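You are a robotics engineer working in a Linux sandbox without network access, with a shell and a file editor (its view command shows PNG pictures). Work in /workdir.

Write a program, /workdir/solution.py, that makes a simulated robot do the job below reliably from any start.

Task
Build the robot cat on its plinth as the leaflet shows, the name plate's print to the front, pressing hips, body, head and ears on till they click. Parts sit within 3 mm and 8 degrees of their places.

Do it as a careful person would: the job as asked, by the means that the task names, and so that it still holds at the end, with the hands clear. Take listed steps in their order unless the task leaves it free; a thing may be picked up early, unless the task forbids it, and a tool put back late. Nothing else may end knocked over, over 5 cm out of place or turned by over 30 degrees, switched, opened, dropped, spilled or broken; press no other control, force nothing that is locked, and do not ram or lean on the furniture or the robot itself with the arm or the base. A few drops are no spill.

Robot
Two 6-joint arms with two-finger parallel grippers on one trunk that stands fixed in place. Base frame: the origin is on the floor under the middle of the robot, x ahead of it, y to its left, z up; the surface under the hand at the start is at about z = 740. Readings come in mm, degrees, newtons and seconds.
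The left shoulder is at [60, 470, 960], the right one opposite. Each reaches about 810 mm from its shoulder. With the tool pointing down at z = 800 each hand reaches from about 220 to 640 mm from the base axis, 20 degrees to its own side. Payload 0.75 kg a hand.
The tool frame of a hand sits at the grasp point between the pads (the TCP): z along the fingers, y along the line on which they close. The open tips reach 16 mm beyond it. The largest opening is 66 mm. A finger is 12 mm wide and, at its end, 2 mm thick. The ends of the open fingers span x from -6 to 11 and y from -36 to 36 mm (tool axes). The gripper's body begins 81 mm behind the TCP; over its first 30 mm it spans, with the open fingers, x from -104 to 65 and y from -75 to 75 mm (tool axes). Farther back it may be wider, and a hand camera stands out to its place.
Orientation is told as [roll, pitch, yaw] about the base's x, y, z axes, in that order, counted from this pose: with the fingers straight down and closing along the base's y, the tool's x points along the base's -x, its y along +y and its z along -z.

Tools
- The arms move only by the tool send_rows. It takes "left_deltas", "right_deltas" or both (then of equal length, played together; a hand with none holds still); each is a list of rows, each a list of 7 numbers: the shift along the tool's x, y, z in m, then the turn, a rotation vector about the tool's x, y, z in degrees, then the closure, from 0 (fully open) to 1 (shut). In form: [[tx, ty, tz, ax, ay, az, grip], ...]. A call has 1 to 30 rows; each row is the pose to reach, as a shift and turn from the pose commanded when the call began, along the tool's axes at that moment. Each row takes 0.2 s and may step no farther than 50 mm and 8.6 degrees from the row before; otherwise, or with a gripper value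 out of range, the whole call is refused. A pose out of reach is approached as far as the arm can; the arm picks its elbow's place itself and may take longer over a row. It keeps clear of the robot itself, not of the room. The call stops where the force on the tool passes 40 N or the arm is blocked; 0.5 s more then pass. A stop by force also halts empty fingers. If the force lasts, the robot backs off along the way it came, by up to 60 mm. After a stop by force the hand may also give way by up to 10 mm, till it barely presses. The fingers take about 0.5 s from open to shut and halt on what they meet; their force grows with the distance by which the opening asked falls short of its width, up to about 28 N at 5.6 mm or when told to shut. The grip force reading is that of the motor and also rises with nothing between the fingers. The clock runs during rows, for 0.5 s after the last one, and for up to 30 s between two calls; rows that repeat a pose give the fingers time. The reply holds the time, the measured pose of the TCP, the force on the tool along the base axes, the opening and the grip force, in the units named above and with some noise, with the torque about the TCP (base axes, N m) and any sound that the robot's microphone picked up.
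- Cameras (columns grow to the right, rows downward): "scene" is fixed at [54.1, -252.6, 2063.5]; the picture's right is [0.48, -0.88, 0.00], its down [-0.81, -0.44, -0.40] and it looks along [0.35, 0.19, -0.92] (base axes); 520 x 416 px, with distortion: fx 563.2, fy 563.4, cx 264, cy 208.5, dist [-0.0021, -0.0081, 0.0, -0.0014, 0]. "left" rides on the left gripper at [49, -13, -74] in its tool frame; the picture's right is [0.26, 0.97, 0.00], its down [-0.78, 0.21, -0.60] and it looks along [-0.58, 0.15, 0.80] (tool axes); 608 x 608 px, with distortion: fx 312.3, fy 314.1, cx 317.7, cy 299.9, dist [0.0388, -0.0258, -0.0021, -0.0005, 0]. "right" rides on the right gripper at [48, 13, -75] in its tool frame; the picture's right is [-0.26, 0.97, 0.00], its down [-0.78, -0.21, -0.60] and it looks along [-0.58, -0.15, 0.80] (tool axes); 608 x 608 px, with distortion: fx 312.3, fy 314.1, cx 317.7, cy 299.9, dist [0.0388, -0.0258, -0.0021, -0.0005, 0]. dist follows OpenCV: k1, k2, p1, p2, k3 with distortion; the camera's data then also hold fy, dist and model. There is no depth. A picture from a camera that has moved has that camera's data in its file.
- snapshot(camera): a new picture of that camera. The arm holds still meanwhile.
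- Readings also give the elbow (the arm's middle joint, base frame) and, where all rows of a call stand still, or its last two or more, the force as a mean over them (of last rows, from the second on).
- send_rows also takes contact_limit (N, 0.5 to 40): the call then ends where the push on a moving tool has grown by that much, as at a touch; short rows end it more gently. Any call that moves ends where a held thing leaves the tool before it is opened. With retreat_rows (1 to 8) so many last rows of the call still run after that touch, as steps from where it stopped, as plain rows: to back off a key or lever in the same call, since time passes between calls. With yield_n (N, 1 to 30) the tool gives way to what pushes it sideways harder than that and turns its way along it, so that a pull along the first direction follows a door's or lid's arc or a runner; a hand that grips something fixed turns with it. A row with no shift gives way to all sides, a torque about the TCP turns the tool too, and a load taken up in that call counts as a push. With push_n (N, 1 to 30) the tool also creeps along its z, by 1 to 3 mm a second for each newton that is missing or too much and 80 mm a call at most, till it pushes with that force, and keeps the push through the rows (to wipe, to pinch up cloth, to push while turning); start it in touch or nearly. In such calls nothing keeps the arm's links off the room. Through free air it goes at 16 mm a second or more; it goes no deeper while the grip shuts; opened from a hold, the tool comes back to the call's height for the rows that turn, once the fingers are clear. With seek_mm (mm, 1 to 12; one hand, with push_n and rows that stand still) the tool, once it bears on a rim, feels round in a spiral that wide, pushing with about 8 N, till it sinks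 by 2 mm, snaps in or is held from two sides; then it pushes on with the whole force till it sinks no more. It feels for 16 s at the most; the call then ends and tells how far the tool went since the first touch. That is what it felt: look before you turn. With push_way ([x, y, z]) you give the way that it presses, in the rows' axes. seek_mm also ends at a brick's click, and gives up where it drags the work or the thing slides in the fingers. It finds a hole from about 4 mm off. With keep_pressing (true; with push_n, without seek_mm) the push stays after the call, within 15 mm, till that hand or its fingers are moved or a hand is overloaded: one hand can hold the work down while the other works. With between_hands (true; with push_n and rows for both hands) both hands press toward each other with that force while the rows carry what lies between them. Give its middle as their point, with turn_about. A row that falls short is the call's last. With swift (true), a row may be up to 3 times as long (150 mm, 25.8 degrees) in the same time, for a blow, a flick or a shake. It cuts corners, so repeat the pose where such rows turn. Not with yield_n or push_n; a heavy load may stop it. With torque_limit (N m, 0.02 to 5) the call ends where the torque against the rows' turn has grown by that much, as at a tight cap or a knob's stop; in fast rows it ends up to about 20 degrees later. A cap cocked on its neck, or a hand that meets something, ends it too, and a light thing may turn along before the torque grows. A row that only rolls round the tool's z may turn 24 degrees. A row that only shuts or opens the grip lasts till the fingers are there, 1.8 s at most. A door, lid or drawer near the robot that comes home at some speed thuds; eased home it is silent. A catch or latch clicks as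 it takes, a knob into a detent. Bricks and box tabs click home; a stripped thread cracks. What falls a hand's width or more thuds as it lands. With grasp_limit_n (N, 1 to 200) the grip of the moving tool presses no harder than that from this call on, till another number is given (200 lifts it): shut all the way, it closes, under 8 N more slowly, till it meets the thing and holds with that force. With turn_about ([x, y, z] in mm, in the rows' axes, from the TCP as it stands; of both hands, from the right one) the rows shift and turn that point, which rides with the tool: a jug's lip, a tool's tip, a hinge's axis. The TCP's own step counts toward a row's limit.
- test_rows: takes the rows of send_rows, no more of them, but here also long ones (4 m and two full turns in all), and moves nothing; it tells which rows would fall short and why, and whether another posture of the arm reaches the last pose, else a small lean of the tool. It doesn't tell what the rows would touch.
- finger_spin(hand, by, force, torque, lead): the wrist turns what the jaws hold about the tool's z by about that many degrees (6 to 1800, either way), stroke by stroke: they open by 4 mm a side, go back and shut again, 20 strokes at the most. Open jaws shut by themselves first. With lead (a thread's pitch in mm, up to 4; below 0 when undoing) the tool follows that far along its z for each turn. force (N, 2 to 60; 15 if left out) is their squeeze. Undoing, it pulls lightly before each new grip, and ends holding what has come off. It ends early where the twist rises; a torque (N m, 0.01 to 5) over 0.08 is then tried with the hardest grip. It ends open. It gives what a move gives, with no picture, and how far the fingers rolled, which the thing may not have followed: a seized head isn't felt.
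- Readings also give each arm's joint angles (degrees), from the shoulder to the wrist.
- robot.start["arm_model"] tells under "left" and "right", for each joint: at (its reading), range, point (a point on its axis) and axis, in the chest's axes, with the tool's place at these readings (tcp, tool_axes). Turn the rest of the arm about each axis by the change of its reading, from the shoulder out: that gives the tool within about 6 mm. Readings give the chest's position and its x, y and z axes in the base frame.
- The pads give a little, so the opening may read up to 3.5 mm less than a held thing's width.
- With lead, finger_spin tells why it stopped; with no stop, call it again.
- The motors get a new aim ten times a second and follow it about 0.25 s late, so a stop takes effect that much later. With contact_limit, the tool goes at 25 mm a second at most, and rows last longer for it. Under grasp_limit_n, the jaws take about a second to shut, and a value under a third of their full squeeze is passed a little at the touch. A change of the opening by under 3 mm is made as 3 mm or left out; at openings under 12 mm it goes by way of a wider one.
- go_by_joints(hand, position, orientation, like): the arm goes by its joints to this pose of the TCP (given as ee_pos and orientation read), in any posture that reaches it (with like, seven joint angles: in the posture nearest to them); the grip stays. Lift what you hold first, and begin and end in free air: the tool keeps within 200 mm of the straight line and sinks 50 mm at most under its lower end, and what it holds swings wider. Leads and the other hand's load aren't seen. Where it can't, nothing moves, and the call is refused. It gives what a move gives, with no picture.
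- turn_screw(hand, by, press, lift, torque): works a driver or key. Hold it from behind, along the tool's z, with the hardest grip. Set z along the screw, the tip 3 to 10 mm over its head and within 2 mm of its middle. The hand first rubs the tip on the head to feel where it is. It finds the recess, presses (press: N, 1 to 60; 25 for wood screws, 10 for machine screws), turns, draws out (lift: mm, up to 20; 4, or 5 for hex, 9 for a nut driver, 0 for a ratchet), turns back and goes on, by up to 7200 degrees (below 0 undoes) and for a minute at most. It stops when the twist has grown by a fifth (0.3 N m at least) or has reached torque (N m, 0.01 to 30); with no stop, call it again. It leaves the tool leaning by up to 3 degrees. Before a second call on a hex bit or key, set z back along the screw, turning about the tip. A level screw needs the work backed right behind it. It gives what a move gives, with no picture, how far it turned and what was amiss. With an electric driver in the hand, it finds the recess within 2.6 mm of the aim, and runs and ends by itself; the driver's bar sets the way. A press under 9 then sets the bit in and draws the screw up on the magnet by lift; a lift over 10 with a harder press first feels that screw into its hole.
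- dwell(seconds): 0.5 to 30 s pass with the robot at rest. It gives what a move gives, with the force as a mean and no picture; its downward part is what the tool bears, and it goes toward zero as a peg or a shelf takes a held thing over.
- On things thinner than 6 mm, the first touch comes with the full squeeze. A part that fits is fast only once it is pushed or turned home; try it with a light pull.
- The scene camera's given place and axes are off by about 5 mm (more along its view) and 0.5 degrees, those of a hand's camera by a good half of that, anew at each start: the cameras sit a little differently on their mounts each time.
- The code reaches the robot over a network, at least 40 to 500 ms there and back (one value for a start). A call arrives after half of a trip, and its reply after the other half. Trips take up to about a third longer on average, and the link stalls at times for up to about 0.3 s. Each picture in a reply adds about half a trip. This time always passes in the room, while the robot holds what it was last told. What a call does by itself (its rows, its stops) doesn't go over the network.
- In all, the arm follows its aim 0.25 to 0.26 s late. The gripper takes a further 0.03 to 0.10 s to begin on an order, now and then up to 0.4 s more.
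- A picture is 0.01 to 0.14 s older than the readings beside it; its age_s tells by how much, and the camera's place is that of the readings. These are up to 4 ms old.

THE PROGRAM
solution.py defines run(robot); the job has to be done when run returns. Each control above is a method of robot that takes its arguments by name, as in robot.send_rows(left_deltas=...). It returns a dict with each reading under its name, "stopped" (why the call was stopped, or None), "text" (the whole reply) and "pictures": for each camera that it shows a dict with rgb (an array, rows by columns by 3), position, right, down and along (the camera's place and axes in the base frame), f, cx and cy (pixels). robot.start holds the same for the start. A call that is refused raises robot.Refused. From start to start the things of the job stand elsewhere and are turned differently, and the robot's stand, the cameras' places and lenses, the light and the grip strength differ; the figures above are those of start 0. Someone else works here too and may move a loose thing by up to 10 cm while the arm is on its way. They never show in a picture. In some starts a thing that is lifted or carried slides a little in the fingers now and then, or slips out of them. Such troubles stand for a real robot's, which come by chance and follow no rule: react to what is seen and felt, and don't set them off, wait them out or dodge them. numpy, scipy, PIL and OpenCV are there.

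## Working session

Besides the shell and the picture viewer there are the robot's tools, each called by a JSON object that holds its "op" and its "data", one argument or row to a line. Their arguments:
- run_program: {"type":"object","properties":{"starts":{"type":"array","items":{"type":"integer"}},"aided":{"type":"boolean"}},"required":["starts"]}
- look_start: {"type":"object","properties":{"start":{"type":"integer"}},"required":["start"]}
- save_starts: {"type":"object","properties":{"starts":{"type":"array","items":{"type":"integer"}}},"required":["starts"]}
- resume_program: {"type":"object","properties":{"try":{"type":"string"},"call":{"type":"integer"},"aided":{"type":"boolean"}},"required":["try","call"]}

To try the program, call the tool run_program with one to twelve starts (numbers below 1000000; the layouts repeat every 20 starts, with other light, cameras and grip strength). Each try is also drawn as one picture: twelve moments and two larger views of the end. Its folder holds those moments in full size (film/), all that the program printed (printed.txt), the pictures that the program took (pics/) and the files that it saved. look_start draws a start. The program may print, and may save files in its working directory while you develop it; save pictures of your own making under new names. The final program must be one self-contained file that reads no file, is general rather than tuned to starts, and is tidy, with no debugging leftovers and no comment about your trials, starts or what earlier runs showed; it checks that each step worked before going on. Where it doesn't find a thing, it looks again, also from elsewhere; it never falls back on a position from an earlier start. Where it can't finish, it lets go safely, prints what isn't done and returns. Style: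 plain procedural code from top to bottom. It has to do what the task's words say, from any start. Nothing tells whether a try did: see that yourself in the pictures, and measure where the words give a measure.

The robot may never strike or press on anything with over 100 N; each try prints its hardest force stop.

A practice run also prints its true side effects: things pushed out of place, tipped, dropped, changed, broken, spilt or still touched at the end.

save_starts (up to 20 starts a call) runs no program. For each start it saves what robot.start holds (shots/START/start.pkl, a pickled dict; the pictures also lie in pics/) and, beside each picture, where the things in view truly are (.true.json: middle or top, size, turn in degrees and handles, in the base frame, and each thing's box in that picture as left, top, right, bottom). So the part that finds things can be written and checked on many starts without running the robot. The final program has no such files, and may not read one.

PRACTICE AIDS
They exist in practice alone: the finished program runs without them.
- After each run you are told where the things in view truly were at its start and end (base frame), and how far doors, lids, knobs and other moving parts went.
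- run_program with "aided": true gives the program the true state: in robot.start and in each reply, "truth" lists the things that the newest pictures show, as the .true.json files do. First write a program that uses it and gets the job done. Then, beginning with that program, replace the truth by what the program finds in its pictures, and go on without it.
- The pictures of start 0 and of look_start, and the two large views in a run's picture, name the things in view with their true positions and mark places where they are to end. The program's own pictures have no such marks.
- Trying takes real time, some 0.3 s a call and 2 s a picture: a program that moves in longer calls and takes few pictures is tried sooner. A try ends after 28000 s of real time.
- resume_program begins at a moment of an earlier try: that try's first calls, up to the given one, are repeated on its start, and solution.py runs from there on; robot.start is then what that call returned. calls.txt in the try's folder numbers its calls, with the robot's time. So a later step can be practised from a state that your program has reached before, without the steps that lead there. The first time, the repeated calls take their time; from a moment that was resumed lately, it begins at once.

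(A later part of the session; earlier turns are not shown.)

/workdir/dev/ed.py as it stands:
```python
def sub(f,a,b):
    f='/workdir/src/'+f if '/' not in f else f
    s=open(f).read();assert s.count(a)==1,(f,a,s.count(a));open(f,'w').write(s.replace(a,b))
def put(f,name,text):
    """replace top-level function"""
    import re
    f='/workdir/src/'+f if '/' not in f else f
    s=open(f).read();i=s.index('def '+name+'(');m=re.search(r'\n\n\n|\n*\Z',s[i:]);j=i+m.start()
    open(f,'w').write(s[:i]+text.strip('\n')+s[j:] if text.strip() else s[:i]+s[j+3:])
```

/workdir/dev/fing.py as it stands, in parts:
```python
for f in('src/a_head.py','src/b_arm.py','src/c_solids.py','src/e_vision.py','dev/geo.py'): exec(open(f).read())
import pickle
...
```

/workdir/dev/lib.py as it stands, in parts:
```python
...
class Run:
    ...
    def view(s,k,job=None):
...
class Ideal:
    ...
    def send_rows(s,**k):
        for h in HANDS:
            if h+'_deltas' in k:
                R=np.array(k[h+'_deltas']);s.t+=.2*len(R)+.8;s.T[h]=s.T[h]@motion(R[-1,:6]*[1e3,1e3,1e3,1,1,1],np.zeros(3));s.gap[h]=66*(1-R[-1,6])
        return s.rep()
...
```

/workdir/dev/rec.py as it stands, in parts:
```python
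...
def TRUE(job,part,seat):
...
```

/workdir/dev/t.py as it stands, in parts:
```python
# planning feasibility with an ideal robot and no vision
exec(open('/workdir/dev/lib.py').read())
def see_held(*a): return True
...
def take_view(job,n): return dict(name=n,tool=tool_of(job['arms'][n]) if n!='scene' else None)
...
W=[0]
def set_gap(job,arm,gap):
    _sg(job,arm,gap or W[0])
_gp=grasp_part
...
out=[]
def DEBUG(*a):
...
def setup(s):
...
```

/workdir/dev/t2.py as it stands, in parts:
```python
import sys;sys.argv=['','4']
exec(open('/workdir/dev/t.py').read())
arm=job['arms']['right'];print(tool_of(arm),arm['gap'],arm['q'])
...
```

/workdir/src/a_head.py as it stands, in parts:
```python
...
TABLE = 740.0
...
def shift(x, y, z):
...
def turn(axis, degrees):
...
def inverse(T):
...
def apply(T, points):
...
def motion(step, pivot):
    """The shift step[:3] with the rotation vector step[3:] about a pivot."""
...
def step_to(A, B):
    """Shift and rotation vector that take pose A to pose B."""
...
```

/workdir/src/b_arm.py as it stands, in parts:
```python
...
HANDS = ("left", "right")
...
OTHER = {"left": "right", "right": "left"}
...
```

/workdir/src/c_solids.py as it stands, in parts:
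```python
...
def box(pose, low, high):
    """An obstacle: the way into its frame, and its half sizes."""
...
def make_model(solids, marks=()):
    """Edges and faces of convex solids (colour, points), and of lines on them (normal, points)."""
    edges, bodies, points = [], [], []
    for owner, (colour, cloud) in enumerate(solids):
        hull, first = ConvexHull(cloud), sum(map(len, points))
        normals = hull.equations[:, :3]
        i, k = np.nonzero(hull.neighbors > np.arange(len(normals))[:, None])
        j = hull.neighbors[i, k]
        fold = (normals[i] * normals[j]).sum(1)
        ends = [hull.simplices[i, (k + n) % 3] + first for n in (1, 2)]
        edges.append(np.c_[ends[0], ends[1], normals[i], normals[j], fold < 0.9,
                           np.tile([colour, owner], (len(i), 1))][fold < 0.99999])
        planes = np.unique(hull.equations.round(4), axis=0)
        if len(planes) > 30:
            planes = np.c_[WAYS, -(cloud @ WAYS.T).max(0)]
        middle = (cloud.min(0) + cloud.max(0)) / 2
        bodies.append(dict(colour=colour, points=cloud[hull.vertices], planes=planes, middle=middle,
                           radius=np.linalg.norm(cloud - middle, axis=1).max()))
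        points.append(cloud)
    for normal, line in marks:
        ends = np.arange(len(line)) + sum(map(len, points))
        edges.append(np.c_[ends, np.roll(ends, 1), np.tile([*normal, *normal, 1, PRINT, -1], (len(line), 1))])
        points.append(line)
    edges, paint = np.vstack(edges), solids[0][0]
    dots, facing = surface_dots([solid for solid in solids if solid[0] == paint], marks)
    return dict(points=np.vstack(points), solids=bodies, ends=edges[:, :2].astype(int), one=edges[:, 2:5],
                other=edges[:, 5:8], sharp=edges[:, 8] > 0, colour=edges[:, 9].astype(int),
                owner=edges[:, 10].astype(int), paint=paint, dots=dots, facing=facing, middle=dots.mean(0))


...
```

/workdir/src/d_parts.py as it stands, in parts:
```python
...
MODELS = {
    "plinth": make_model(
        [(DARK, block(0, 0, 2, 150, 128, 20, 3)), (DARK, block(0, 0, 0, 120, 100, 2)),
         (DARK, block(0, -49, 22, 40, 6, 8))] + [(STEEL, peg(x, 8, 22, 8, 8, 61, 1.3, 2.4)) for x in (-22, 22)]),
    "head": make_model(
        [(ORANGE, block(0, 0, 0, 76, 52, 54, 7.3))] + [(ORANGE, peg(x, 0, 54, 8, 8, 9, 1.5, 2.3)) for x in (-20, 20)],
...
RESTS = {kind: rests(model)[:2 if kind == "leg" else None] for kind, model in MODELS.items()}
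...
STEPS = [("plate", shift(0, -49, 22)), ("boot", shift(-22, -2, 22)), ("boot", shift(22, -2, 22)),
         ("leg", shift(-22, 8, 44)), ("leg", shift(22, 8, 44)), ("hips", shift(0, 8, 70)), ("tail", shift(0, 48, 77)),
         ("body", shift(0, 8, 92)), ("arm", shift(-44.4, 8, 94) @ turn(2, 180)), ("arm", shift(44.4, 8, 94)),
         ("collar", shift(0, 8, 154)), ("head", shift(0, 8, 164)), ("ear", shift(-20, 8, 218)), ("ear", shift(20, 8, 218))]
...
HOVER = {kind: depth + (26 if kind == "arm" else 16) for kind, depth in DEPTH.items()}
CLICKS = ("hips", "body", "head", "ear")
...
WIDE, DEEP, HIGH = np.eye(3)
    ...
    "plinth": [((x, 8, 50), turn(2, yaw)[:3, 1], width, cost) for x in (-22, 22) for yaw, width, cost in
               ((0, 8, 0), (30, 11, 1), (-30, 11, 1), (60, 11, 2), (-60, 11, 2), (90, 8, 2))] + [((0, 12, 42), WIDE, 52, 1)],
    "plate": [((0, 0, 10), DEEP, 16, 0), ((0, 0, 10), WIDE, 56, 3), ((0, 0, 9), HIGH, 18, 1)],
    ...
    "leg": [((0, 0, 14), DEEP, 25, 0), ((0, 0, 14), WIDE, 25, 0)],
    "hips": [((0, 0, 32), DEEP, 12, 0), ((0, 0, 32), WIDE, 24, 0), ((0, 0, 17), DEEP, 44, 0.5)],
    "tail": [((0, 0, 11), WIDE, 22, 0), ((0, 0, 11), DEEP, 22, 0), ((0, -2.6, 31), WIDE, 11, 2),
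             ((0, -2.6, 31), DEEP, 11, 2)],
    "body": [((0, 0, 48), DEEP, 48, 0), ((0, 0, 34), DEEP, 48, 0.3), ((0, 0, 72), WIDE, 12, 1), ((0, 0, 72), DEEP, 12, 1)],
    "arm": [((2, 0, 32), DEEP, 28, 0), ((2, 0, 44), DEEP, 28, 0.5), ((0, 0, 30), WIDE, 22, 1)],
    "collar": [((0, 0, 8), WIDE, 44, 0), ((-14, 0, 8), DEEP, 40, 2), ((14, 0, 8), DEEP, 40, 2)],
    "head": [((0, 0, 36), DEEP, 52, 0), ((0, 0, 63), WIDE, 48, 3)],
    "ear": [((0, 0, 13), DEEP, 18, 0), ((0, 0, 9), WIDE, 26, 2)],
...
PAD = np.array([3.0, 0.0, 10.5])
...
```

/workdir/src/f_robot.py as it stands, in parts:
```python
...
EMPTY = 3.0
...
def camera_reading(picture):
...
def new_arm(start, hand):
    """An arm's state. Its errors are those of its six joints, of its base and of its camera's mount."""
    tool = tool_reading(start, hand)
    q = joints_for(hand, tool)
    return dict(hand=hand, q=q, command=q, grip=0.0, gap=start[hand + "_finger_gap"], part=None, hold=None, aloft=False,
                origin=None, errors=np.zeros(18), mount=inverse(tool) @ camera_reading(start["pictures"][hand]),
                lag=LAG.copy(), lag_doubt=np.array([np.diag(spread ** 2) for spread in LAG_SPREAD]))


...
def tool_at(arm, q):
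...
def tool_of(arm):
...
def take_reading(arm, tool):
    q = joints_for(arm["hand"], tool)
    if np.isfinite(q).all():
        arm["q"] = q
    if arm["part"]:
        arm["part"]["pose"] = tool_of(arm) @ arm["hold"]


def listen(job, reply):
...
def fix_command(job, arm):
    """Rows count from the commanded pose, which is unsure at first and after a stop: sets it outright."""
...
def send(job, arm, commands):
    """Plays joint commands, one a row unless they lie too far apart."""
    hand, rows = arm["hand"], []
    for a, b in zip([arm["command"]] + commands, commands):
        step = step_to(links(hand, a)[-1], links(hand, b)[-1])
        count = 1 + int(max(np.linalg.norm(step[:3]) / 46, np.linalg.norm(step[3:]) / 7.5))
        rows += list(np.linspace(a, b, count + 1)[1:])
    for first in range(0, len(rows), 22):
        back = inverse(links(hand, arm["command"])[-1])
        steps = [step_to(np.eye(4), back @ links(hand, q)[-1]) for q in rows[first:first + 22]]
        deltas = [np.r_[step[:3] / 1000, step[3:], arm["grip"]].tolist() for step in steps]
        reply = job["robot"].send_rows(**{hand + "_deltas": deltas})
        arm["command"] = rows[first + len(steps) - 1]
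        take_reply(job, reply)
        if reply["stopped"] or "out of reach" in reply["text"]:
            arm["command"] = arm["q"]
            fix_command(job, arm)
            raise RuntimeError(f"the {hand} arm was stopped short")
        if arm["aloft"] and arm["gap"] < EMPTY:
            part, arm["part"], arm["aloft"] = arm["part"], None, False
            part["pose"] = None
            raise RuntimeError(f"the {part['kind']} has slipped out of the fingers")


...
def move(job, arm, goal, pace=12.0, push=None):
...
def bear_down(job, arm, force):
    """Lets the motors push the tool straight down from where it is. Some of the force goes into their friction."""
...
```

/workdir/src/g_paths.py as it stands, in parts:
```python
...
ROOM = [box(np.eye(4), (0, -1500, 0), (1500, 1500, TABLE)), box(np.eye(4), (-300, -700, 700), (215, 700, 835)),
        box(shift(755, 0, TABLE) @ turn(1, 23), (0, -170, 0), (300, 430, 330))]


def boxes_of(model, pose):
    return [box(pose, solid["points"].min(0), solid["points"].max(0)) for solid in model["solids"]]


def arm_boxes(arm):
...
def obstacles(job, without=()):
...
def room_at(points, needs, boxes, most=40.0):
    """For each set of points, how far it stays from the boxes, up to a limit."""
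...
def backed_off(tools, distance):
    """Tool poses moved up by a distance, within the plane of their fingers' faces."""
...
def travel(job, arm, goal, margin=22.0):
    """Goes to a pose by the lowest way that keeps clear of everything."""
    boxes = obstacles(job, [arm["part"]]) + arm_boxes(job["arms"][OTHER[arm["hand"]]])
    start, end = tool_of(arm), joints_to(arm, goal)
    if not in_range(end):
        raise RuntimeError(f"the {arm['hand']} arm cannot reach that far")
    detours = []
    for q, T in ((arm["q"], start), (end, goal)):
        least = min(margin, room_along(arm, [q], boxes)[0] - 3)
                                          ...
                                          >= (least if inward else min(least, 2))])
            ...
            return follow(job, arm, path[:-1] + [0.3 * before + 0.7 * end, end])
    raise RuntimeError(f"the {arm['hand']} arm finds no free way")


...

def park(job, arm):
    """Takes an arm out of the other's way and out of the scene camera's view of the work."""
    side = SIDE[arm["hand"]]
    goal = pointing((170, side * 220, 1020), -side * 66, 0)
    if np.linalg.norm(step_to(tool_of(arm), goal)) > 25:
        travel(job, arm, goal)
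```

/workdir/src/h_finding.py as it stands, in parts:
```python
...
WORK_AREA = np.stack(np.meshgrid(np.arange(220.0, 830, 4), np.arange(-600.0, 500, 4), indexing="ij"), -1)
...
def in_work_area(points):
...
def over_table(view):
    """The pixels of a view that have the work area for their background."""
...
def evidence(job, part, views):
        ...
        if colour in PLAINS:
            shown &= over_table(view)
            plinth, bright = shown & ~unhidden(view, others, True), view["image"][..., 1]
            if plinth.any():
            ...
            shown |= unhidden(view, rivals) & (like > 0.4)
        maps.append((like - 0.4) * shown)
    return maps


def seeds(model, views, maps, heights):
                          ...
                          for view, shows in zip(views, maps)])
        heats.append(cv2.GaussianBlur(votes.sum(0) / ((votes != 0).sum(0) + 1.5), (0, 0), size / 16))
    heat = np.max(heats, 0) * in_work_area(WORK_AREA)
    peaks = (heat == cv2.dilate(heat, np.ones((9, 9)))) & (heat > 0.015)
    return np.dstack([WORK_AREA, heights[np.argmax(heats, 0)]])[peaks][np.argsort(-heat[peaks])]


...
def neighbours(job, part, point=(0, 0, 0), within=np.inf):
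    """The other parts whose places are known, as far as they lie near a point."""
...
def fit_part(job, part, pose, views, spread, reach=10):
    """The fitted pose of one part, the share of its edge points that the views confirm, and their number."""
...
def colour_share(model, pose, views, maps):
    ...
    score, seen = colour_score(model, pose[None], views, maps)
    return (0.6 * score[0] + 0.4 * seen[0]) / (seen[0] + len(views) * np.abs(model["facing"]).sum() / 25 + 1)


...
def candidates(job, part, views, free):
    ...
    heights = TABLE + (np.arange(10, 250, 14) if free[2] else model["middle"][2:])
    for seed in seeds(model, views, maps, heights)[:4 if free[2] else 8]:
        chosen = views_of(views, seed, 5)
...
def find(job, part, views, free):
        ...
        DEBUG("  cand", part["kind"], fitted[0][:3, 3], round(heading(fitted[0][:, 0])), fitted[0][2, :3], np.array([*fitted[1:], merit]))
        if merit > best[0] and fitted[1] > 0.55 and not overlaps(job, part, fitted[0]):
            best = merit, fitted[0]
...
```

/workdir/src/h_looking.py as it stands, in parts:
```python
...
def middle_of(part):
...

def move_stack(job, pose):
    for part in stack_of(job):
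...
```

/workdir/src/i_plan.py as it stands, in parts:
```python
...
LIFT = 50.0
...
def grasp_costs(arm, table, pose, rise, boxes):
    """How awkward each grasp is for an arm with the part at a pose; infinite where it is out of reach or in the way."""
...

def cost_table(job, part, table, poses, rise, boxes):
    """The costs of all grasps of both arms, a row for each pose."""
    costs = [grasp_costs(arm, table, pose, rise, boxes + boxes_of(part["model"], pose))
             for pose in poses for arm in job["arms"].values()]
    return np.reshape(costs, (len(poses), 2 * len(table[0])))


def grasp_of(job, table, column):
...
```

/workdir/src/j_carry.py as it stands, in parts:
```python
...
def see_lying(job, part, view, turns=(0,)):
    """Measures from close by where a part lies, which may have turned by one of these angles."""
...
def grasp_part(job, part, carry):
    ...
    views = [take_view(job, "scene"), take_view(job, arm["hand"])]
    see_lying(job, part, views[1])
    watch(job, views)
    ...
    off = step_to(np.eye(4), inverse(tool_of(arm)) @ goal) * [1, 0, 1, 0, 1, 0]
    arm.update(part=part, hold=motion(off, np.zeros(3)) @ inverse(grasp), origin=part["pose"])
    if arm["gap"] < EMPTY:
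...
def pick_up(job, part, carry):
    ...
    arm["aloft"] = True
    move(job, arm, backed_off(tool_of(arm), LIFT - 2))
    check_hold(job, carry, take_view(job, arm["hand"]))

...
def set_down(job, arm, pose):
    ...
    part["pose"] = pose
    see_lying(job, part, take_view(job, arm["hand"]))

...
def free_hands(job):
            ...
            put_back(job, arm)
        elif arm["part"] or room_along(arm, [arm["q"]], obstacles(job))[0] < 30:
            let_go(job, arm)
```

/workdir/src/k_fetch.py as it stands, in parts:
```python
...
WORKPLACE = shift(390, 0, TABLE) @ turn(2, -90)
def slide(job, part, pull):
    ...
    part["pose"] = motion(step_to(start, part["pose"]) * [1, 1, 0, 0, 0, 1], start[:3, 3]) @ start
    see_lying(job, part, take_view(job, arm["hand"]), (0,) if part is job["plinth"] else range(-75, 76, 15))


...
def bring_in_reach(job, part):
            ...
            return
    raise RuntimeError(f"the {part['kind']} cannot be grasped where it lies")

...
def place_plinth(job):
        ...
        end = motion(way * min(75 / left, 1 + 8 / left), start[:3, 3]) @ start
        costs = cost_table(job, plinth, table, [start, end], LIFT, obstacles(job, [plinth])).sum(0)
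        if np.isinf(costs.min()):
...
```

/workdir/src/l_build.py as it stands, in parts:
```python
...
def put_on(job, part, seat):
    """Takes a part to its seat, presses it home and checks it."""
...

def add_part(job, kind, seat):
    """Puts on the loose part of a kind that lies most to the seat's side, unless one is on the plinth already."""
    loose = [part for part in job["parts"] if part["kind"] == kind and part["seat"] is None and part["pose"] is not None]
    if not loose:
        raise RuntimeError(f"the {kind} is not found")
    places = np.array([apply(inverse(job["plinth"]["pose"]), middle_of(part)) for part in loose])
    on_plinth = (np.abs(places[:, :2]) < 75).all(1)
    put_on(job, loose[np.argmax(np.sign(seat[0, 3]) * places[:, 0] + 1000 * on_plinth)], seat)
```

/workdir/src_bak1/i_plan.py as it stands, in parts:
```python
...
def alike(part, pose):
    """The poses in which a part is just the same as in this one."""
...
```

```bash
cd /workdir && cat > /tmp/e.py <<'E'
exec(open('/workdir/dev/ed.py').read())
f='h_finding.py'
sub(f,'''            shown &= over_table(view)
''','')
sub(f,'maps.append((like - 0.4) * shown)','maps.append((like - 0.4) * (shown & (over_table(view) | (like < 0.4))))')
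sub(f,'[:4 if free[2] else 8]','[:8]')
sub(f,'''    heat = np.max(heats, 0) * in_work_area(WORK_AREA)
''','''        heats[-1] *= 1.0 if height < TABLE + 60 else 0.7
    heat = np.max(heats, 0) * in_work_area(WORK_AREA)
''')
sub(f,'''        heats.append(cv2.GaussianBlur(votes.sum(0) / ((votes != 0).sum(0) + 1.5), (0, 0), size / 16))
        heats[-1] *= 1.0 if height < TABLE + 60 else 0.7
''','''        doubt = 1 + (height - TABLE) / 30
        heats.append(cv2.GaussianBlur(votes.sum(0) / ((votes != 0).sum(0) + min(doubt, 4)), (0, 0), size / 16))
''')
sub(f,'''(seen[0] + len(views) * np.abs(model["facing"]).sum() / 25 + 1)''','''(seen[0] + (len(views) + 2) * np.abs(model["facing"]).sum() / 35)''')
sub(f,'fitted[1] > 0.55 and not','fitted[1] > 0.55 and fitted[2] > 60 * free[2] and not')
E
python /tmp/e.py; (V=1 python dev/again.py '011_start12' 012_start21 012_start51 > /tmp/1.txt 2>&1 &  V=1 python dev/again.py '012_start5[45]' > /tmp/2.txt 2>&1; wait); cat /tmp/1.txt /tmp/2.txt | grep -E "ear|leg|tail" | sed 's/[()]//g; s/\.,//g; s/  */ /g' | cut -c1-260
```

```text
011_start12 20 7 ear d[ 1. -0. -1.] tilt 0/0 yaw -102/-103 [ 0.98 123. 25.14]
 seeds ear [0.67, [ 332 -296 750.], 0.19, [745 322 753.], 0.51, [ 320 -236 929.], 0.22, [478 204 747.], 0.26, [647 269 994.], 0.18, [400 20 749.], 0.07, [608 276 750.]]
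 seeds ear [0.67, [ 332 -296 750.], 0.43, [754 326 741.], 0.51, [ 320 -236 929.], 0.26, [478 204 745.], 0.24, [400 20 749.]]
 cand ear [ 329.05 -299.15 739.45] -102 [-0. -0. 1.] [ 0.97 123. 0.63]
012_start21 21 7 ear MISSING
 seeds ear [0.76, [281 166 750.], 0.64, [285 56 980.], 0.11, [564 224 778.], 0.11, [ 516 -240 750.], 0.07, [592 220 756.], 0.21, [432 248 752.]]
 seeds ear [0.76, [281 166 750.], 0.64, [285 56 980.], 0.09, [594 236 750.], 0.09, [556 228 777.]]
 cand ear [294.93 170.28 753.4 ] -68 [-0.07 0.98 -0.18] [ 0.95 60. 0.6 ]
 seeds ear [0.76, [280 162 758.], 0.68, [284 88 913.], 0.64, [285 56 980.]]
 cand ear [293.95 170.21 753.81] 111 [ 0.5 -0.84 -0.21] [ 0.79 24. 0.24]
012_start51 21 6 ear d[ 7. -3. 0.] tilt 0/0 yaw -112/-112 [ 0.9 303. 69.08]
 seeds ear [0.72, [378 63 752.], 0.08, [605 234 755.]]
 seeds ear [0.77, [379 61 752.]]
 cand ear [378.02 62.64 740.28] -112 [-0. 0.01 1. ] [ 0.9 303. 0.57]
012_start51 97 9 tail d[ 8. -3. 1.] tilt 97/97 yaw 164/152 [ 0.92 222. 54.75]
 seeds tail [0.75, [ 588 -385 747.], 0.54, [ 525 -319 959.], 0.36, [360 -15 757.], 0.35, [356 11 757.], 0.21, [401 11 787.], 0.18, [409 -34 779.], 0.05, [624 226 760.], 0.32, [ 484 -388 832.]]
 seeds tail [0.75, [ 588 -385 747.], 0.54, [ 525 -319 959.], 0.39, [356 -4 776.], 0.34, [420 28 764.], 0.4, [358 -19 754.], 0.32, [ 484 -388 832.]]
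 cand tail [ 565.72 -374.21 754.05] 165 [-0.99 -0.03 -0.12] [ 0.91 223. 0.59]
012_start54 29 8 leg d[-0. -5. 2.] tilt 3/0 yaw 131/-107 [ 0.95 93. 40.8 ]
 seeds leg [0.68, [ 465 -163 756.], 0.52, [747 305 747.], 0.36, [749 230 751.], 0.41, [651 212 980.], 0.36, [678 170 923.], 0.46, [656 136 979.], 0.01, [752 104 762.], 0.25, [690 93 910.]]
 seeds leg [0.68, [ 465 -163 756.], 0.58, [749 310 737.], 0.48, [743 227 758.], 0.49, [744 228 758.], 0.5, [696 259 862.], 0.28, [756 127 754.], 0.46, [651 212 980.], 0.51, [677 173 933.]]
 cand leg [ 465.16 -163.14 741.71] 130 [-0.01 0.05 1. ] [ 0.95 93. 0.5 ]
012_start54 114 10 leg d[ 1. -4. 0.] tilt 0/0 yaw -171/-90 [ 0.98 202. 94.5 ]
 seeds leg [0.79, [523 5 753.], 0.5, [741 301 743.], 0.34, [752 219 749.], 0.51, [487 -11 940.], 0.1, [753 127 753.], 0.41, [651 212 980.], 0.36, [678 168 931.], 0.47, [656 148 984.]]
 seeds leg [0.79, [521 7 755.], 0.52, [747 308 745.], 0.45, [752 212 749.], 0.45, [751 227 749.], 0.51, [487 -11 940.], 0.28, [755 127 752.], 0.46, [651 212 980.], 0.43, [684 180 911.]]
 cand leg [521.52 5.74 740.32] -172 [0. 0. 1.] [ 0.97 203. 0.64]
012_start55 155 8 ear d[ 6. -3. -0.] tilt 90/90 yaw -93/-93 [ 0.95 186. 88.76]
 seeds ear [0.81, [492 194 750.], 0.6, [421 116 988.], 0.37, [352 -10 743.], 0.34, [346 -19 768.], 0.22, [404 24 787.], 0.31, [435 -8 862.], 0.23, [450 -4 861.], 0.26, [384 -10 802.]]
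 seeds ear [0.81, [492 194 750.], 0.6, [421 116 988.], 0.37, [352 -10 743.], 0.32, [411 39 773.], 0.34, [346 -19 768.], 0.31, [435 -8 862.], 0.23, [450 -4 861.], 0.26, [384 -10 802.]]
 cand ear [505.27 193.74 748.72] -93 [ 0.01 1. -0. ] [ 0.95 186. 0.65]
012_start55 178 7 ear d[ 5. -3. 0.] tilt 0/0 yaw -112/-112 [ 0.88 199. 54.3 ]
 seeds ear [0.73, [ 451 -336 751.], 0.31, [352 -1 749.], 0.28, [423 -17 875.], 0.24, [393 -23 780.], 0.24, [400 4 792.], 0.24, [349 -4 800.], 0.28, [305 -31 991.], 0.21, [364 -39 866.]]
 seeds ear [0.73, [ 451 -336 751.], 0.31, [427 36 752.], 0.34, [463 24 756.], 0.32, [352 12 752.], 0.28, [423 -17 875.], 0.25, [391 -41 895.], 0.21, [364 -39 866.], 0.29, [578 70 764.]]
 cand ear [ 448.57 -335.43 740.38] -112 [ 0. -0. 1.] [ 0.88 199. 0.53]
```

```bash
cd /workdir && cat > /tmp/e.py <<'E'
exec(open('/workdir/dev/ed.py').read())
f='f_robot.py'
sub(f,'''        if reply["stopped"] or "out of reach" in reply["text"]:
            arm["command"] = arm["q"]
            fix_command(job, arm)
            raise RuntimeError(f"the {hand} arm was stopped short")
        if arm["aloft"] and arm["gap"] < EMPTY:
            part, arm["part"], arm["aloft"] = arm["part"], None, False
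            part["pose"] = None
            raise RuntimeError(f"the {part['kind']} has slipped out of the fingers")
''','''        stopped = reply["stopped"] or "out of reach" in reply["text"]
        if stopped:
            arm["command"] = arm["q"]
            fix_command(job, arm)
        if arm["aloft"] and arm["gap"] < max(arm["width"] - 5, EMPTY):
            part, arm["part"], arm["aloft"] = arm["part"], None, False
            part["pose"] = None
            raise RuntimeError(f"the {part['kind']} has slipped out of the fingers")
        if stopped:
            raise RuntimeError(f"the {hand} arm was stopped short")
''')
sub(f,'''part=None, hold=None, aloft=False,
                origin=None, errors=np.zeros(18), mount=inverse(tool) @ camera_reading(start["pictures"][hand]),
''','''
                part=None, hold=None, width=0.0, origin=None, aloft=False,
                errors=np.zeros(18), mount=inverse(tool) @ camera_reading(start["pictures"][hand]),
''')
sub(f,'_finger_gap"], \n','_finger_gap"],\n')
f='g_paths.py'
sub(f,'''(300, 430, 330))]
''','''(300, 430, 330))]
PARKED = np.array([66.0, -26.0, 121.0, 0.0, 85.0, 0.0])
''')
put(f,'park','''def park(job, arm):
    """Takes an arm out of the other's way and out of the scene camera's view of the work."""
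    if np.abs(arm["q"] - PARKED).max() > 4:
        travel(job, arm, tool_at(arm, PARKED))
''')
sub(f,'''    raise RuntimeError(f"the {arm['hand']} arm finds no free way")
''','''    if margin < 6:
        raise RuntimeError(f"the {arm['hand']} arm finds no free way")
    return travel(job, arm, goal, margin / 2)
''')
put('i_plan.py','cost_table','''def cost_table(job, part, table, poses, rise, boxes):
    """The costs of all grasps of both arms, a row for each pose."""
    waiting = {hand: arm_boxes(dict(job["arms"][OTHER[hand]], q=PARKED)) for hand in HANDS}
    costs = [grasp_costs(job["arms"][hand], table, pose, rise, boxes + waiting[hand] + boxes_of(part["model"], pose))
             for pose in poses for hand in HANDS]
    return np.reshape(costs, (len(poses), 2 * len(table[0])))
''')
f='j_carry.py'
put(f,'see_lying','''def see_lying(job, part, view, poses):
    """Measures from close by where a part lies, which is expected at one of these poses."""
    pose, share, count = max((fit_part(job, part, pose, [view], (3, 3, 0, 0, 0, 5), 20) for pose in poses), key=worth_of)
    DEBUG("lying", part["kind"], step_to(part["pose"], pose)[[0, 1, 5]], round(share, 2), count, "pic", view["id"])
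    if share < 0.55 or count < 15:
        raise RuntimeError(f"the {part['kind']} is not where it was")
    part["pose"] = pose
''')
sub(f,'see_lying(job, part, views[1])','see_lying(job, part, views[1], [part["pose"]])')
sub(f,'see_lying(job, part, take_view(job, arm["hand"]))','see_lying(job, part, take_view(job, arm["hand"]), [pose])')
sub(f,'@ inverse(grasp), origin','@ inverse(grasp), width=arm["gap"], origin')
sub(f,'''    if arm["part"]:
        bear_down(job, arm, 1.0)
        arm.update(part=None, aloft=False)
''','''    if arm["grip"] == 1:
        arm["aloft"] = False
        bear_down(job, arm, 1.0)
        arm["part"] = None
''')
sub(f,'elif arm["part"] or room_along','elif arm["grip"] == 1 or room_along')
sub(f,'''    move(job, arm, backed_off(tool_of(arm), LIFT - 2))
''','''    move(job, arm, backed_off(tool_of(arm), max(LIFT - 2, HOVER[part["kind"]] * on_plinth(job, part))))
''')
sub('h_looking.py','def move_stack(','''def on_plinth(job, part):
    return (np.abs(apply(inverse(job["plinth"]["pose"]), middle_of(part))[:2]) < (75, 64)).all()


def move_stack(''')
sub('k_fetch.py','''    see_lying(job, part, take_view(job, arm["hand"]), (0,) if part is job["plinth"] else range(-75, 76, 15))
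''','''    pinch = apply(part["pose"] @ pull["grasp"], PAD)
    turned = [motion([0, 0, 0, 0, 0, yaw], pinch) @ part["pose"] for yaw in range(-72, 73, 8)]
    see_lying(job, part, take_view(job, arm["hand"]), turned)
''')
sub('d_parts.py','(30, 11, 1), (-30, 11, 1), (60, 11, 2), (-60, 11, 2)','(30, 11, 3), (-30, 11, 3), (60, 11, 4), (-60, 11, 4)')
put('l_build.py','add_part','''def add_part(job, kind, seat):
    """Puts on the loose part of a kind that lies most to the seat's side, unless one has fallen onto the plinth."""
    loose = [part for part in neighbours(job, None) if part["kind"] == kind and part["seat"] is None]
    if not loose:
        raise RuntimeError(f"the {kind} is not found")
    at, side = job["plinth"]["pose"] @ seat, job["plinth"]["pose"][:3, 0] * np.sign(seat[0, 3])
    part = max(loose, key=lambda part: (on_plinth(job, part), middle_of(part) @ side))
    if kind not in CLICKS and any(at_seat(part, pose, at) for pose in alike(part, part["pose"])):
        part.update(seat=seat, pose=at)
    else:
        put_on(job, part, seat)
''')
put('l_build.py','sits','''def at_seat(part, pose, at):
    off = step_to(at, pose)
    return np.hypot(*off[:2]) < 2.5 and abs(off[2]) < 2.2 and np.linalg.norm(off[3:5 if part["kind"] == "leg" else 6]) < 5


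def sits(job, part, at, views):
    """Whether the views show a part at its seat."""
    pose, share, count = fit_part(job, part, at, views, (0.6, 0.6, 3, 1, 1, 2), 16)
    DEBUG("SITS", part["kind"], step_to(at, pose), round(share, 2), count, "pic", views[0]["id"], TRUE(job, part, inverse(job["plinth"]["pose"]) @ at))
    return share > 0.5 and count > 10 and at_seat(part, pose, at)
''')
E
python /tmp/e.py; cat > dev/right.py <<'E'
# can fallen parts be righted?
__name__='x';exec(open('/workdir/dev/t.py').read())
rng=np.random.default_rng(int(os.environ.get('SEED',0)))
for kind in sys.argv[1:]:
    lies=list(RESTS[kind])
    for T in SQUARE_TURNS[::4]:
        if all(T[2,:3]@L[2,:3]<.9 for L in lies) and kind in('hips',) and T[2,2]>-.5:
            T=T@shift(*-MODELS[kind]['middle']);lies.append(shift(0,0,TABLE-apply(T,MODELS[kind]['points'])[:,2].min())@T)
    for lie in lies:
        res=[]
        for rep in range(3):
            R,job=setup(int(rng.integers(20)));job['plinth']['pose']=WORKPLACE;out.clear()
            for k,seat in STEPS:
                part=[p for p in job['parts'] if p['kind']==k and p['seat'] is None][0]
                if k==kind: break
                part.update(seat=seat,pose=WORKPLACE@seat)
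            for p in job['parts']:
                if p['seat'] is None and (np.abs(p['pose'][:2,3]-[390,0])<110).all(): p['pose']=None
            while 1:
                part['pose']=shift(rng.uniform(300,680),rng.uniform(-400,330),0)@turn(2,rng.uniform(0,360))@lie
                if room_at(apply(part['pose'],part['model']['points'])[None],0,obstacles(job,[part])[1:])[0]>2: break
            at=part['pose'][:2,3].round();t0=time.time()
            try:
                for a in job['arms'].values(): park(job,a)
                put_on(job,part,seat);res.append('%d(%ds)'%(len(out),time.time()-t0))
            except RuntimeError as e: res.append('FAIL %s %s %s'%(at,str(e)[-28:],out))
        print(kind,lie[2,:3].round(2),*res,flush=True)
E
(python dev/right.py plate boot leg hips tail > /tmp/1.txt 2>&1 & python dev/right.py body arm collar head ear > /tmp/2.txt 2>&1; wait); cat /tmp/1.txt /tmp/2.txt | cut -c1-250
```

```text
Still running in the background as job /tmp/bash_jobs.1000/16ef319bad90 (pid 4838).
```

```bash
sleep 200; cat /tmp/1.txt /tmp/2.txt | sed 's/not be grasped where it lies/NG/g; s/  */ /g' | cut -c1-200
```

```text
plate [0. 0. 1.] 1(0s) 1(1s) 1(0s)
plate [ 0. -1. 0.] FAIL [ 569. -278.] s slipped out of the fingers ['col R0/0', 'tai R0/0'] FAIL [ 415. -101.] s slipped out of the fingers ['boo R0/0', 'tai R0/0'] FAIL [ 533. -130.] s slipped out of
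plate [ 0. 0. -1.] FAIL [ 449. -301.] NG ['tai R0/0'] FAIL [ 500. -174.] s slipped out of the fingers ['ear R0/0', 'boo R0/0', 'leg R0/0'] FAIL [ 656. -139.] ht arm cannot reach that far ['PULL-plate'
plate [0. 1. 0.] FAIL [439. 251.] NG [] FAIL [341. 211.] NG [] FAIL [387. 249.] NG []
plate [-1. 0. 0.] 2(5s) 3(11s) FAIL [ 558. -245.] ht arm cannot reach that far ['pla R10/10*', 'pla R50/40*']
plate [1. 0. 0.] FAIL [649. -88.] ht arm cannot reach that far ['PULL-plate', 'pla R20/20*'] 3(10s) 2(11s)
boot [0. 0. 1.] 1(0s) 1(0s) 1(0s)
boot [ 0. 0. -1.] FAIL [ 663. -292.] s slipped out of the fingers ['boo R10/10*', 'boo R40/50*'] FAIL [613. -50.] ht arm cannot reach that far ['PULL-boot', 'boo R20/20*'] FAIL [504. -77.] rs do not g
boot [-1. 0. 0.] FAIL [577. 60.] ft arm cannot reach that far ['PULL-boot', 'boo L20/20*'] 2(7s) FAIL [656. 10.] s slipped out of the fingers ['arm L20/20', 'hip L30/30', 'bod L0/0', 'arm L30/20']
boot [1. 0. 0.] 2(13s) FAIL [618. 12.] ft arm cannot reach that far ['PULL-boot', 'boo L20/20*', 'boo L50/40*'] FAIL [448. 205.] ft arm cannot reach that far ['boo L10/10*', 'boo L50/40*']
boot [ 0. 0.98 -0.21] 2(7s) 3(14s) 3(14s)
boot [ 0. -1. 0.] 1(7s) 2(7s) FAIL [ 688. -174.] ht arm cannot reach that far ['PULL-boot', 'boo R20/20*']
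leg [0. 0. 1.] 1(2s) 1(2s) 1(2s)
leg [-0.38 0.92 0. ] 1(3s) 1(3s) 1(3s)
hips [0. 0. 1.] 1(0s) 1(0s) 1(0s)
hips [ 0. -0.36 -0.93] FAIL [451. 237.] NG ['ear L0/0'] FAIL [ 328. -348.] NG [] FAIL [540. -38.] NG ['arm R0/0']
hips [ 0. 0.67 -0.74] FAIL [486. 186.] NG ['ear L0/0'] FAIL [475. 326.] NG [] FAIL [615. -44.] ht arm cannot reach that far ['PULL-hips', 'PULL-hips']
hips [0. 1. 0.] FAIL [535. 89.] s slipped out of the fingers ['hip R40/40*', 'hip R50/40*', 'hip R0/0'] FAIL [ 607. -127.] ht arm cannot reach that far ['PULL-hips', 'PULL-hips'] FAIL [677. 159.] ft a
hips [-1. 0. 0.] 2(5s) FAIL [ 466. -395.] ft arm cannot reach that far ['hip R10/10*', 'hip L40/50'] 1(5s)
hips [1. 0. 0.] FAIL [677. 323.] ft arm cannot reach that far ['PULL-hips', 'hip L10/10*'] FAIL [635. -56.] NG [] FAIL [ 554. -181.] s slipped out of the fingers ['hip R0/0*', 'hip R50/40']
hips [ 0. -1. 0.] 1(4s) 1(5s) 1(4s)
tail [0. 0. 1.] 1(0s) FAIL [586. -79.] ht arm cannot reach that far ['PULL-tail', 'tai R10/10'] 1(0s)
tail [-1. 0. -0.08] FAIL [626. -14.] NG [] FAIL [ 448. -283.] s slipped out of the fingers ['ear R0/0', 'arm R0/0', 'ear R0/0'] FAIL [400. 296.] NG []
tail [ 1. 0. -0.08] FAIL [ 517. -397.] NG ['arm R0/0'] FAIL [625. 1.] ft arm cannot reach that far ['PULL-tail', 'PULL-tail'] FAIL [ 487. -384.] NG []
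tail [ 0. 1. -0.08] FAIL [534. 70.] ft arm cannot reach that far ['PULL-tail', 'PULL-tail'] FAIL [434. 144.] NG [] FAIL [404. 177.] NG ['ear L0/0']
tail [-0.79 0.54 -0.28] FAIL [ 459. -225.] s slipped out of the fingers ['ear R0/0', 'arm R0/0', 'ear R0/0'] FAIL [ 495. -257.] s slipped out of the fingers ['ear R0/0', 'arm R0/0', 'ear R0/0'] FAIL [
tail [ 0.8 0.53 -0.28] FAIL [ 357. -140.] NG [] FAIL [ 453. -394.] NG ['ear R0/0'] FAIL [351. 245.] NG []
tail [ 0. -0.99 0.15] FAIL [539. 255.] rs do not get round the tail ['tai L28/28*', 'tai L52/30'] 1(7s) 2(14s)
tail [-0.55 -0.83 0.06] FAIL [389. 183.] s slipped out of the fingers ['ear L0/0', 'tai L34/2*'] 1(6s) 2(14s)
tail [ 0.55 -0.83 0.06] FAIL [614. 267.] ft arm cannot reach that far ['PULL-tail', 'tai L54/40'] 1(7s) FAIL [567. 53.] ft arm cannot reach that far ['PULL-tail', 'PULL-tail']
body [0. 0. 1.] 1(0s) 1(0s) 1(0s)
body [ 0. -1. 0.] FAIL [308. 193.] ht arm cannot reach that far ['bod L10/10*', 'bod R40/50'] 1(13s) FAIL [ 533. -154.] s slipped out of the fingers ['arm R0/0', 'ear R0/0']
body [0. 1. 0.] 2(13s) 2(13s) FAIL [ 670. -170.] s slipped out of the fingers ['ear R10/10', 'col R0/0', 'arm R10/10']
body [0.88 0.47 0. ] FAIL [442. 216.] ht arm cannot reach that far ['bod L40/2*', 'bod R48/10'] 2(15s) FAIL [358. 230.] right arm finds no free way ['bod L34/12*', 'bod R48/10']
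body [-0.88 0.47 0. ] FAIL [ 417. -379.] e left arm finds no free way ['bod R34/12*', 'bod L48/10'] FAIL [ 404. -315.] ft arm cannot reach that far ['bod R30/22*', 'bod L48/10'] FAIL [ 461. -297.] ft 
body [1. 0. 0.] FAIL [ 640. -111.] ht arm cannot reach that far ['PULL-body', 'bod R20/52*'] FAIL [626. -63.] s slipped out of the fingers ['PULL-body', 'bod R20/52*', 'bod R48/10'] FAIL [ 621. -309.]
body [ 0.67 0. -0.74] FAIL [ 649. -402.] ht arm cannot reach that far ['bod R12/12*', 'bod R38/42*'] FAIL [690. 283.] ht arm cannot reach that far ['bod L48/32*', 'bod R48/10'] FAIL [644. 223.] NG []
body [-1. 0. 0.] 1(12s) FAIL [517. -45.] ft arm cannot reach that far ['bod R10/22*', 'bod L48/10'] FAIL [340. 110.] s slipped out of the fingers ['bod L10/22*', 'bod L48/10']
body [-0.67 0. -0.74] FAIL [ 596. -385.] ht arm cannot reach that far ['bod R48/32*'] FAIL [483. 298.] s slipped out of the fingers ['bod L38/42*', 'bod L48/10'] FAIL [ 318. -171.] rs do not get round
body [0.85 0. 0.53] FAIL [696. 9.] ft arm cannot reach that far ['PULL-body', 'bod L38/20*'] 1(0s) 2(0s)
body [-0.85 0. 0.53] 2(13s) 1(11s) FAIL [544. 307.] s slipped out of the fingers ['bod L2/2*', 'bod L48/10']
arm [0. 0. 1.] FAIL [ 629. -357.] ft arm cannot reach that far ['arm R0/0*', 'arm L10/10'] 1(0s) FAIL [ 417. -202.] ft arm cannot reach that far ['arm R0/0*', 'arm L20/20']
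arm [-1. 0. 0.03] FAIL [ 495. -120.] ft arm cannot reach that far ['arm R48/40*', 'arm R0/0*', 'arm L20/20'] FAIL [ 440. -246.] ft arm cannot reach that far ['arm R38/50*', 'arm L10/10*'] 2(6s)
arm [1. 0. 0.] 1(6s) 1(7s) 1(7s)
arm [0. 1. 0.] 2(7s) FAIL [305. 193.] ft arm cannot reach that far ['arm L0/0*', 'arm L40/50*'] 3(14s)
arm [ 0. -1. 0.] FAIL [456. 266.] ft arm cannot reach that far ['arm L0/0*', 'arm L40/50*'] 2(6s) FAIL [ 306. -367.] ft arm cannot reach that far ['arm R40/50*', 'arm L10/10']
arm [ 0. 0. -1.] 2(16s) FAIL [422. 119.] ers do not get round the arm ['arm L50/40*', 'arm L50/40'] FAIL [376. 190.] ers do not get round the arm ['arm L50/40*', 'arm L50/40']
collar [0. 0. 1.] FAIL [605. -48.] NG [] 1(0s) FAIL [ 617. -122.] ht arm cannot reach that far ['col R20/20*', 'col R10/10']
collar [ 0. 0. -1.] FAIL [598. -45.] NG [] 2(1s) 2(1s)
collar [ 0. -1. 0.] 1(7s) 1(7s) 1(6s)
collar [-1. 0. 0.] 1(6s) 1(6s) 1(6s)
collar [1. 0. 0.] FAIL [633. 114.] ft arm cannot reach that far ['col L40/40*', 'col L50/40'] 1(6s) FAIL [651. 97.] ft arm cannot reach that far ['PULL-collar', 'col L50/40']
collar [-0.41 0.91 0. ] FAIL [ 522. -366.] NG [] FAIL [521. 204.] NG [] FAIL [ 677. -149.] ht arm cannot reach that far ['PULL-collar', 'PULL-collar']
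collar [0.41 0.91 0. ] FAIL [454. 149.] NG ['ear L0/0'] FAIL [350. 125.] NG ['ear L10/10'] FAIL [377. 233.] NG []
head [0. 0. 1.] 1(0s) 1(0s) 1(0s)
head [ 0. -1. 0.] 2(6s) FAIL [629. 0.] NG [] FAIL [554. 95.] NG ['ear L10/10']
head [0. 1. 0.] FAIL [652. 291.] NG [] FAIL [501. 127.] NG [] FAIL [548. 241.] NG []
head [ 0. -0.45 -0.89] FAIL [386. 209.] rs do not get round the head ['hea L47/50*', 'hea L50/40'] 2(11s) FAIL [ 518. -270.] rs do not get round the head ['hea R39/60*', 'hea R50/40']
head [ 0. 0.45 -0.89] FAIL [ 456. -111.] ft arm cannot reach that far ['hea R47/0*', 'hea L20/30*'] FAIL [601. 68.] NG ['ear L0/0'] 3(15s)
head [-1. 0. 0.] 1(6s) 1(6s) FAIL [619. 210.] rs do not get round the head ['hea L20/20*', 'hea L50/40']
```

```bash
cd /workdir && kill -- -$(cat /tmp/bash_jobs.1000/16ef319bad90/pid) 2>/dev/null; cat > /tmp/e.py <<'E'
exec(open('/workdir/dev/ed.py').read())
sub('/workdir/dev/lib.py','s.gap[h]=66*(1-R[-1,6])','s.gap[h]=66*(1-R[-1,6]) or W[0]')
sub('/workdir/dev/t.py','gap or W[0]','gap')
sub('/workdir/dev/right.py',"'FAIL %s %s %s'%(at,str(e)[-28:],out)","'FAIL %s %s %s'%(at,'NG' if 'where it lies' in str(e) else str(e)[-22:],out[-2:])")
sub('c_solids.py','''        bodies.append(dict(colour=colour, points=cloud[hull.vertices], planes=planes, middle=middle,
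''','''        slant = min((turn(0, angle) for angle in (0, -30)), key=lambda T: np.ptp(cloud @ T[:3, :3], axis=0).prod())
        bodies.append(dict(colour=colour, points=cloud[hull.vertices], planes=planes, middle=middle, slant=slant,
''')
put('g_paths.py','boxes_of','''def boxes_of(model, pose):
    squared = [(pose @ solid["slant"], solid["points"] @ solid["slant"][:3, :3]) for solid in model["solids"]]
    return [box(T, points.min(0), points.max(0)) for T, points in squared]
''')
f='d_parts.py'
sub(f,'''((0, 0, 17), DEEP, 44, 0.5)],''','''((0, 0, 17), DEEP, 44, 0.5),
             ((-25, 0, 11), DEEP, 44, 4), ((25, 0, 11), DEEP, 44, 4), ((0, -14, 11), HIGH, 22, 4)],''')
sub(f,'''((0, -2.6, 31), WIDE, 11, 2),
             ((0, -2.6, 31), DEEP, 11, 2)],''','''((0, -2.6, 31), WIDE, 11, 2),
             ((0, -2.6, 31), DEEP, 11, 2), ((0, 0, 17), DEEP, 22, 2)],''')
sub(f,'''((14, 0, 8), DEEP, 40, 2)],''','''((14, 0, 8), DEEP, 40, 2),
               ((0, 0, 5), WIDE, 44, 2)],''')
sub(f,'''((0, 0, 63), WIDE, 48, 3)],''','''((0, 0, 59), WIDE, 48, 3), ((0, 0, 27), DEEP, 52, 2), ((0, 0, 27), HIGH, 54, 2)],''')
E
python /tmp/e.py; sed -i 's/for rep in range(3)/for rep in range(2)/' dev/right.py; export OMP_NUM_THREADS=1 OPENBLAS_NUM_THREADS=1; (timeout 560 python dev/right.py plate boot hips tail ear > /tmp/1.txt 2>&1 & timeout 560 python dev/right.py arm collar head body > /tmp/2.txt 2>&1; wait); cat /tmp/1.txt /tmp/2.txt | sed 's/  */ /g' | cut -c1-170
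```

```text
plate [0. 0. 1.] 1(0s) 1(1s)
plate [ 0. -1. 0.] FAIL [302. 216.] NG [] FAIL [ 569. -278.] NG ['ear R10/10', 'arm R10/10']
plate [ 0. 0. -1.] FAIL [413. -91.] NG ['tai R0/0', 'boo R0/0'] FAIL [ 533. -119.] NG ['ear R0/0', 'leg R0/0']
plate [0. 1. 0.] FAIL [ 457. -302.] NG ['tai R0/0'] FAIL [ 499. -183.] NG ['leg R0/0', 'boo R0/0']
plate [-1. 0. 0.] 3(11s) 2(10s)
plate [1. 0. 0.] 2(5s) 2(5s)
boot [0. 0. 1.] 2(1s) 1(0s)
boot [ 0. 0. -1.] 3(18s) 3(18s)
boot [-1. 0. 0.] 2(6s) 3(13s)
boot [1. 0. 0.] 2(10s) 3(11s)
boot [ 0. 0.98 -0.21] 3(10s) 3(10s)
boot [ 0. -1. 0.] 1(6s) 2(11s)
hips [0. 0. 1.] 1(0s) 1(0s)
hips [ 0. -0.36 -0.93] 2(13s) 2(12s)
hips [ 0. 0.67 -0.74] FAIL [ 298. -123.] NG [] FAIL [ 559. -203.] NG ['PULL-hips', 'tai R0/0']
hips [0. 1. 0.] 2(6s) 6(16s)
hips [-1. 0. 0.] 1(5s) 1(6s)
hips [1. 0. 0.] 2(14s) 2(14s)
hips [ 0. -1. 0.] 1(6s) 2(14s)
tail [0. 0. 1.] 2(2s) 3(1s)
tail [-1. 0. -0.08] FAIL [648. 19.] NG ['arm L10/10', 'bod L0/0'] FAIL [525. 65.] NG ['arm L0/0', 'ear L0/0']
tail [ 1. 0. -0.08] FAIL [513. 131.] NG ['PULL-tail', 'bod L0/0'] FAIL [ 422. -349.] NG []
tail [ 0. 1. -0.08] FAIL [446. 212.] NG ['ear L0/0'] FAIL [660. 182.] NG ['PULL-tail', 'bod L0/0']
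tail [-0.79 0.54 -0.28] FAIL [ 310. -331.] NG [] FAIL [529. -60.] NG ['PULL-tail', 'ear R0/0']
tail [ 0.8 0.53 -0.28] FAIL [471. 163.] NG ['ear L0/0'] FAIL [ 512. -232.] NG ['ear R0/0', 'arm R0/0']
tail [ 0. -0.99 0.15] 2(13s) 3(7s)
tail [-0.55 -0.83 0.06] FAIL [ 630. -144.] NG ['PULL-tail', 'arm R10/10'] 2(8s)
tail [ 0.55 -0.83 0.06] 2(14s) 1(7s)
ear [0. 0. 1.] 1(0s) 2(1s)
arm [0. 0. 1.] 2(1s) 1(0s)
arm [-1. 0. 0.03] 2(6s) 2(7s)
arm [1. 0. 0.] 1(6s) 2(14s)
arm [0. 1. 0.] 2(6s) 2(7s)
arm [ 0. -1. 0.] 4(8s) 2(7s)
arm [ 0. 0. -1.] 3(21s) 2(14s)
collar [0. 0. 1.] 1(0s) 1(0s)
collar [ 0. 0. -1.] 1(0s) 1(0s)
collar [ 0. -1. 0.] 1(6s) 2(7s)
collar [-1. 0. 0.] 1(6s) 2(6s)
collar [1. 0. 0.] 1(5s) 1(7s)
collar [-0.41 0.91 0. ] FAIL [352. 313.] NG [] FAIL [612. -55.] NG ['PULL-collar', 'ear R10/10']
collar [0.41 0.91 0. ] FAIL [464. 277.] NG [] FAIL [573. 47.] NG ['PULL-collar', 'ear L0/0']
head [0. 0. 1.] 1(0s) 2(1s)
head [ 0. -1. 0.] FAIL [ 543. -214.] NG ['ear R0/0'] FAIL [ 658. -257.] NG ['PULL-head', 'ear R0/0']
head [0. 1. 0.] FAIL [550. 16.] NG ['ear L0/0'] FAIL [ 498. -215.] NG ['ear R0/0']
head [ 0. -0.45 -0.89] 3(21s) FAIL [501. 28.] NG ['ear L0/0']
head [ 0. 0.45 -0.89] 2(16s) FAIL [626. -88.] NG []
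head [-1. 0. 0.] 2(8s) 2(18s)
head [1. 0. 0.] 1(7s) 1(7s)
head [-0.64 0. -0.77] 3(21s) FAIL [ 660. -165.] NG []
body [0. 0. 1.] 1(0s) 1(0s)
body [ 0. -1. 0.] FAIL [545. 11.] NG ['ear L0/0'] FAIL [518. -47.] NG ['arm R0/0']
body [0. 1. 0.] 3(22s) FAIL [641. 16.] NG []
body [0.88 0.47 0. ] 2(12s) 2(10s)
body [-0.88 0.47 0. ] 1(12s) 2(12s)
body [1. 0. 0.] 2(11s) 1(11s)
body [ 0.67 0. -0.74] 2(12s) 2(11s)
body [-1. 0. 0.] 1(12s) 2(10s)
body [-0.67 0. -0.74] 2(12s) 3(22s)
body [0.85 0. 0.53] 1(0s) 1(10s)
```

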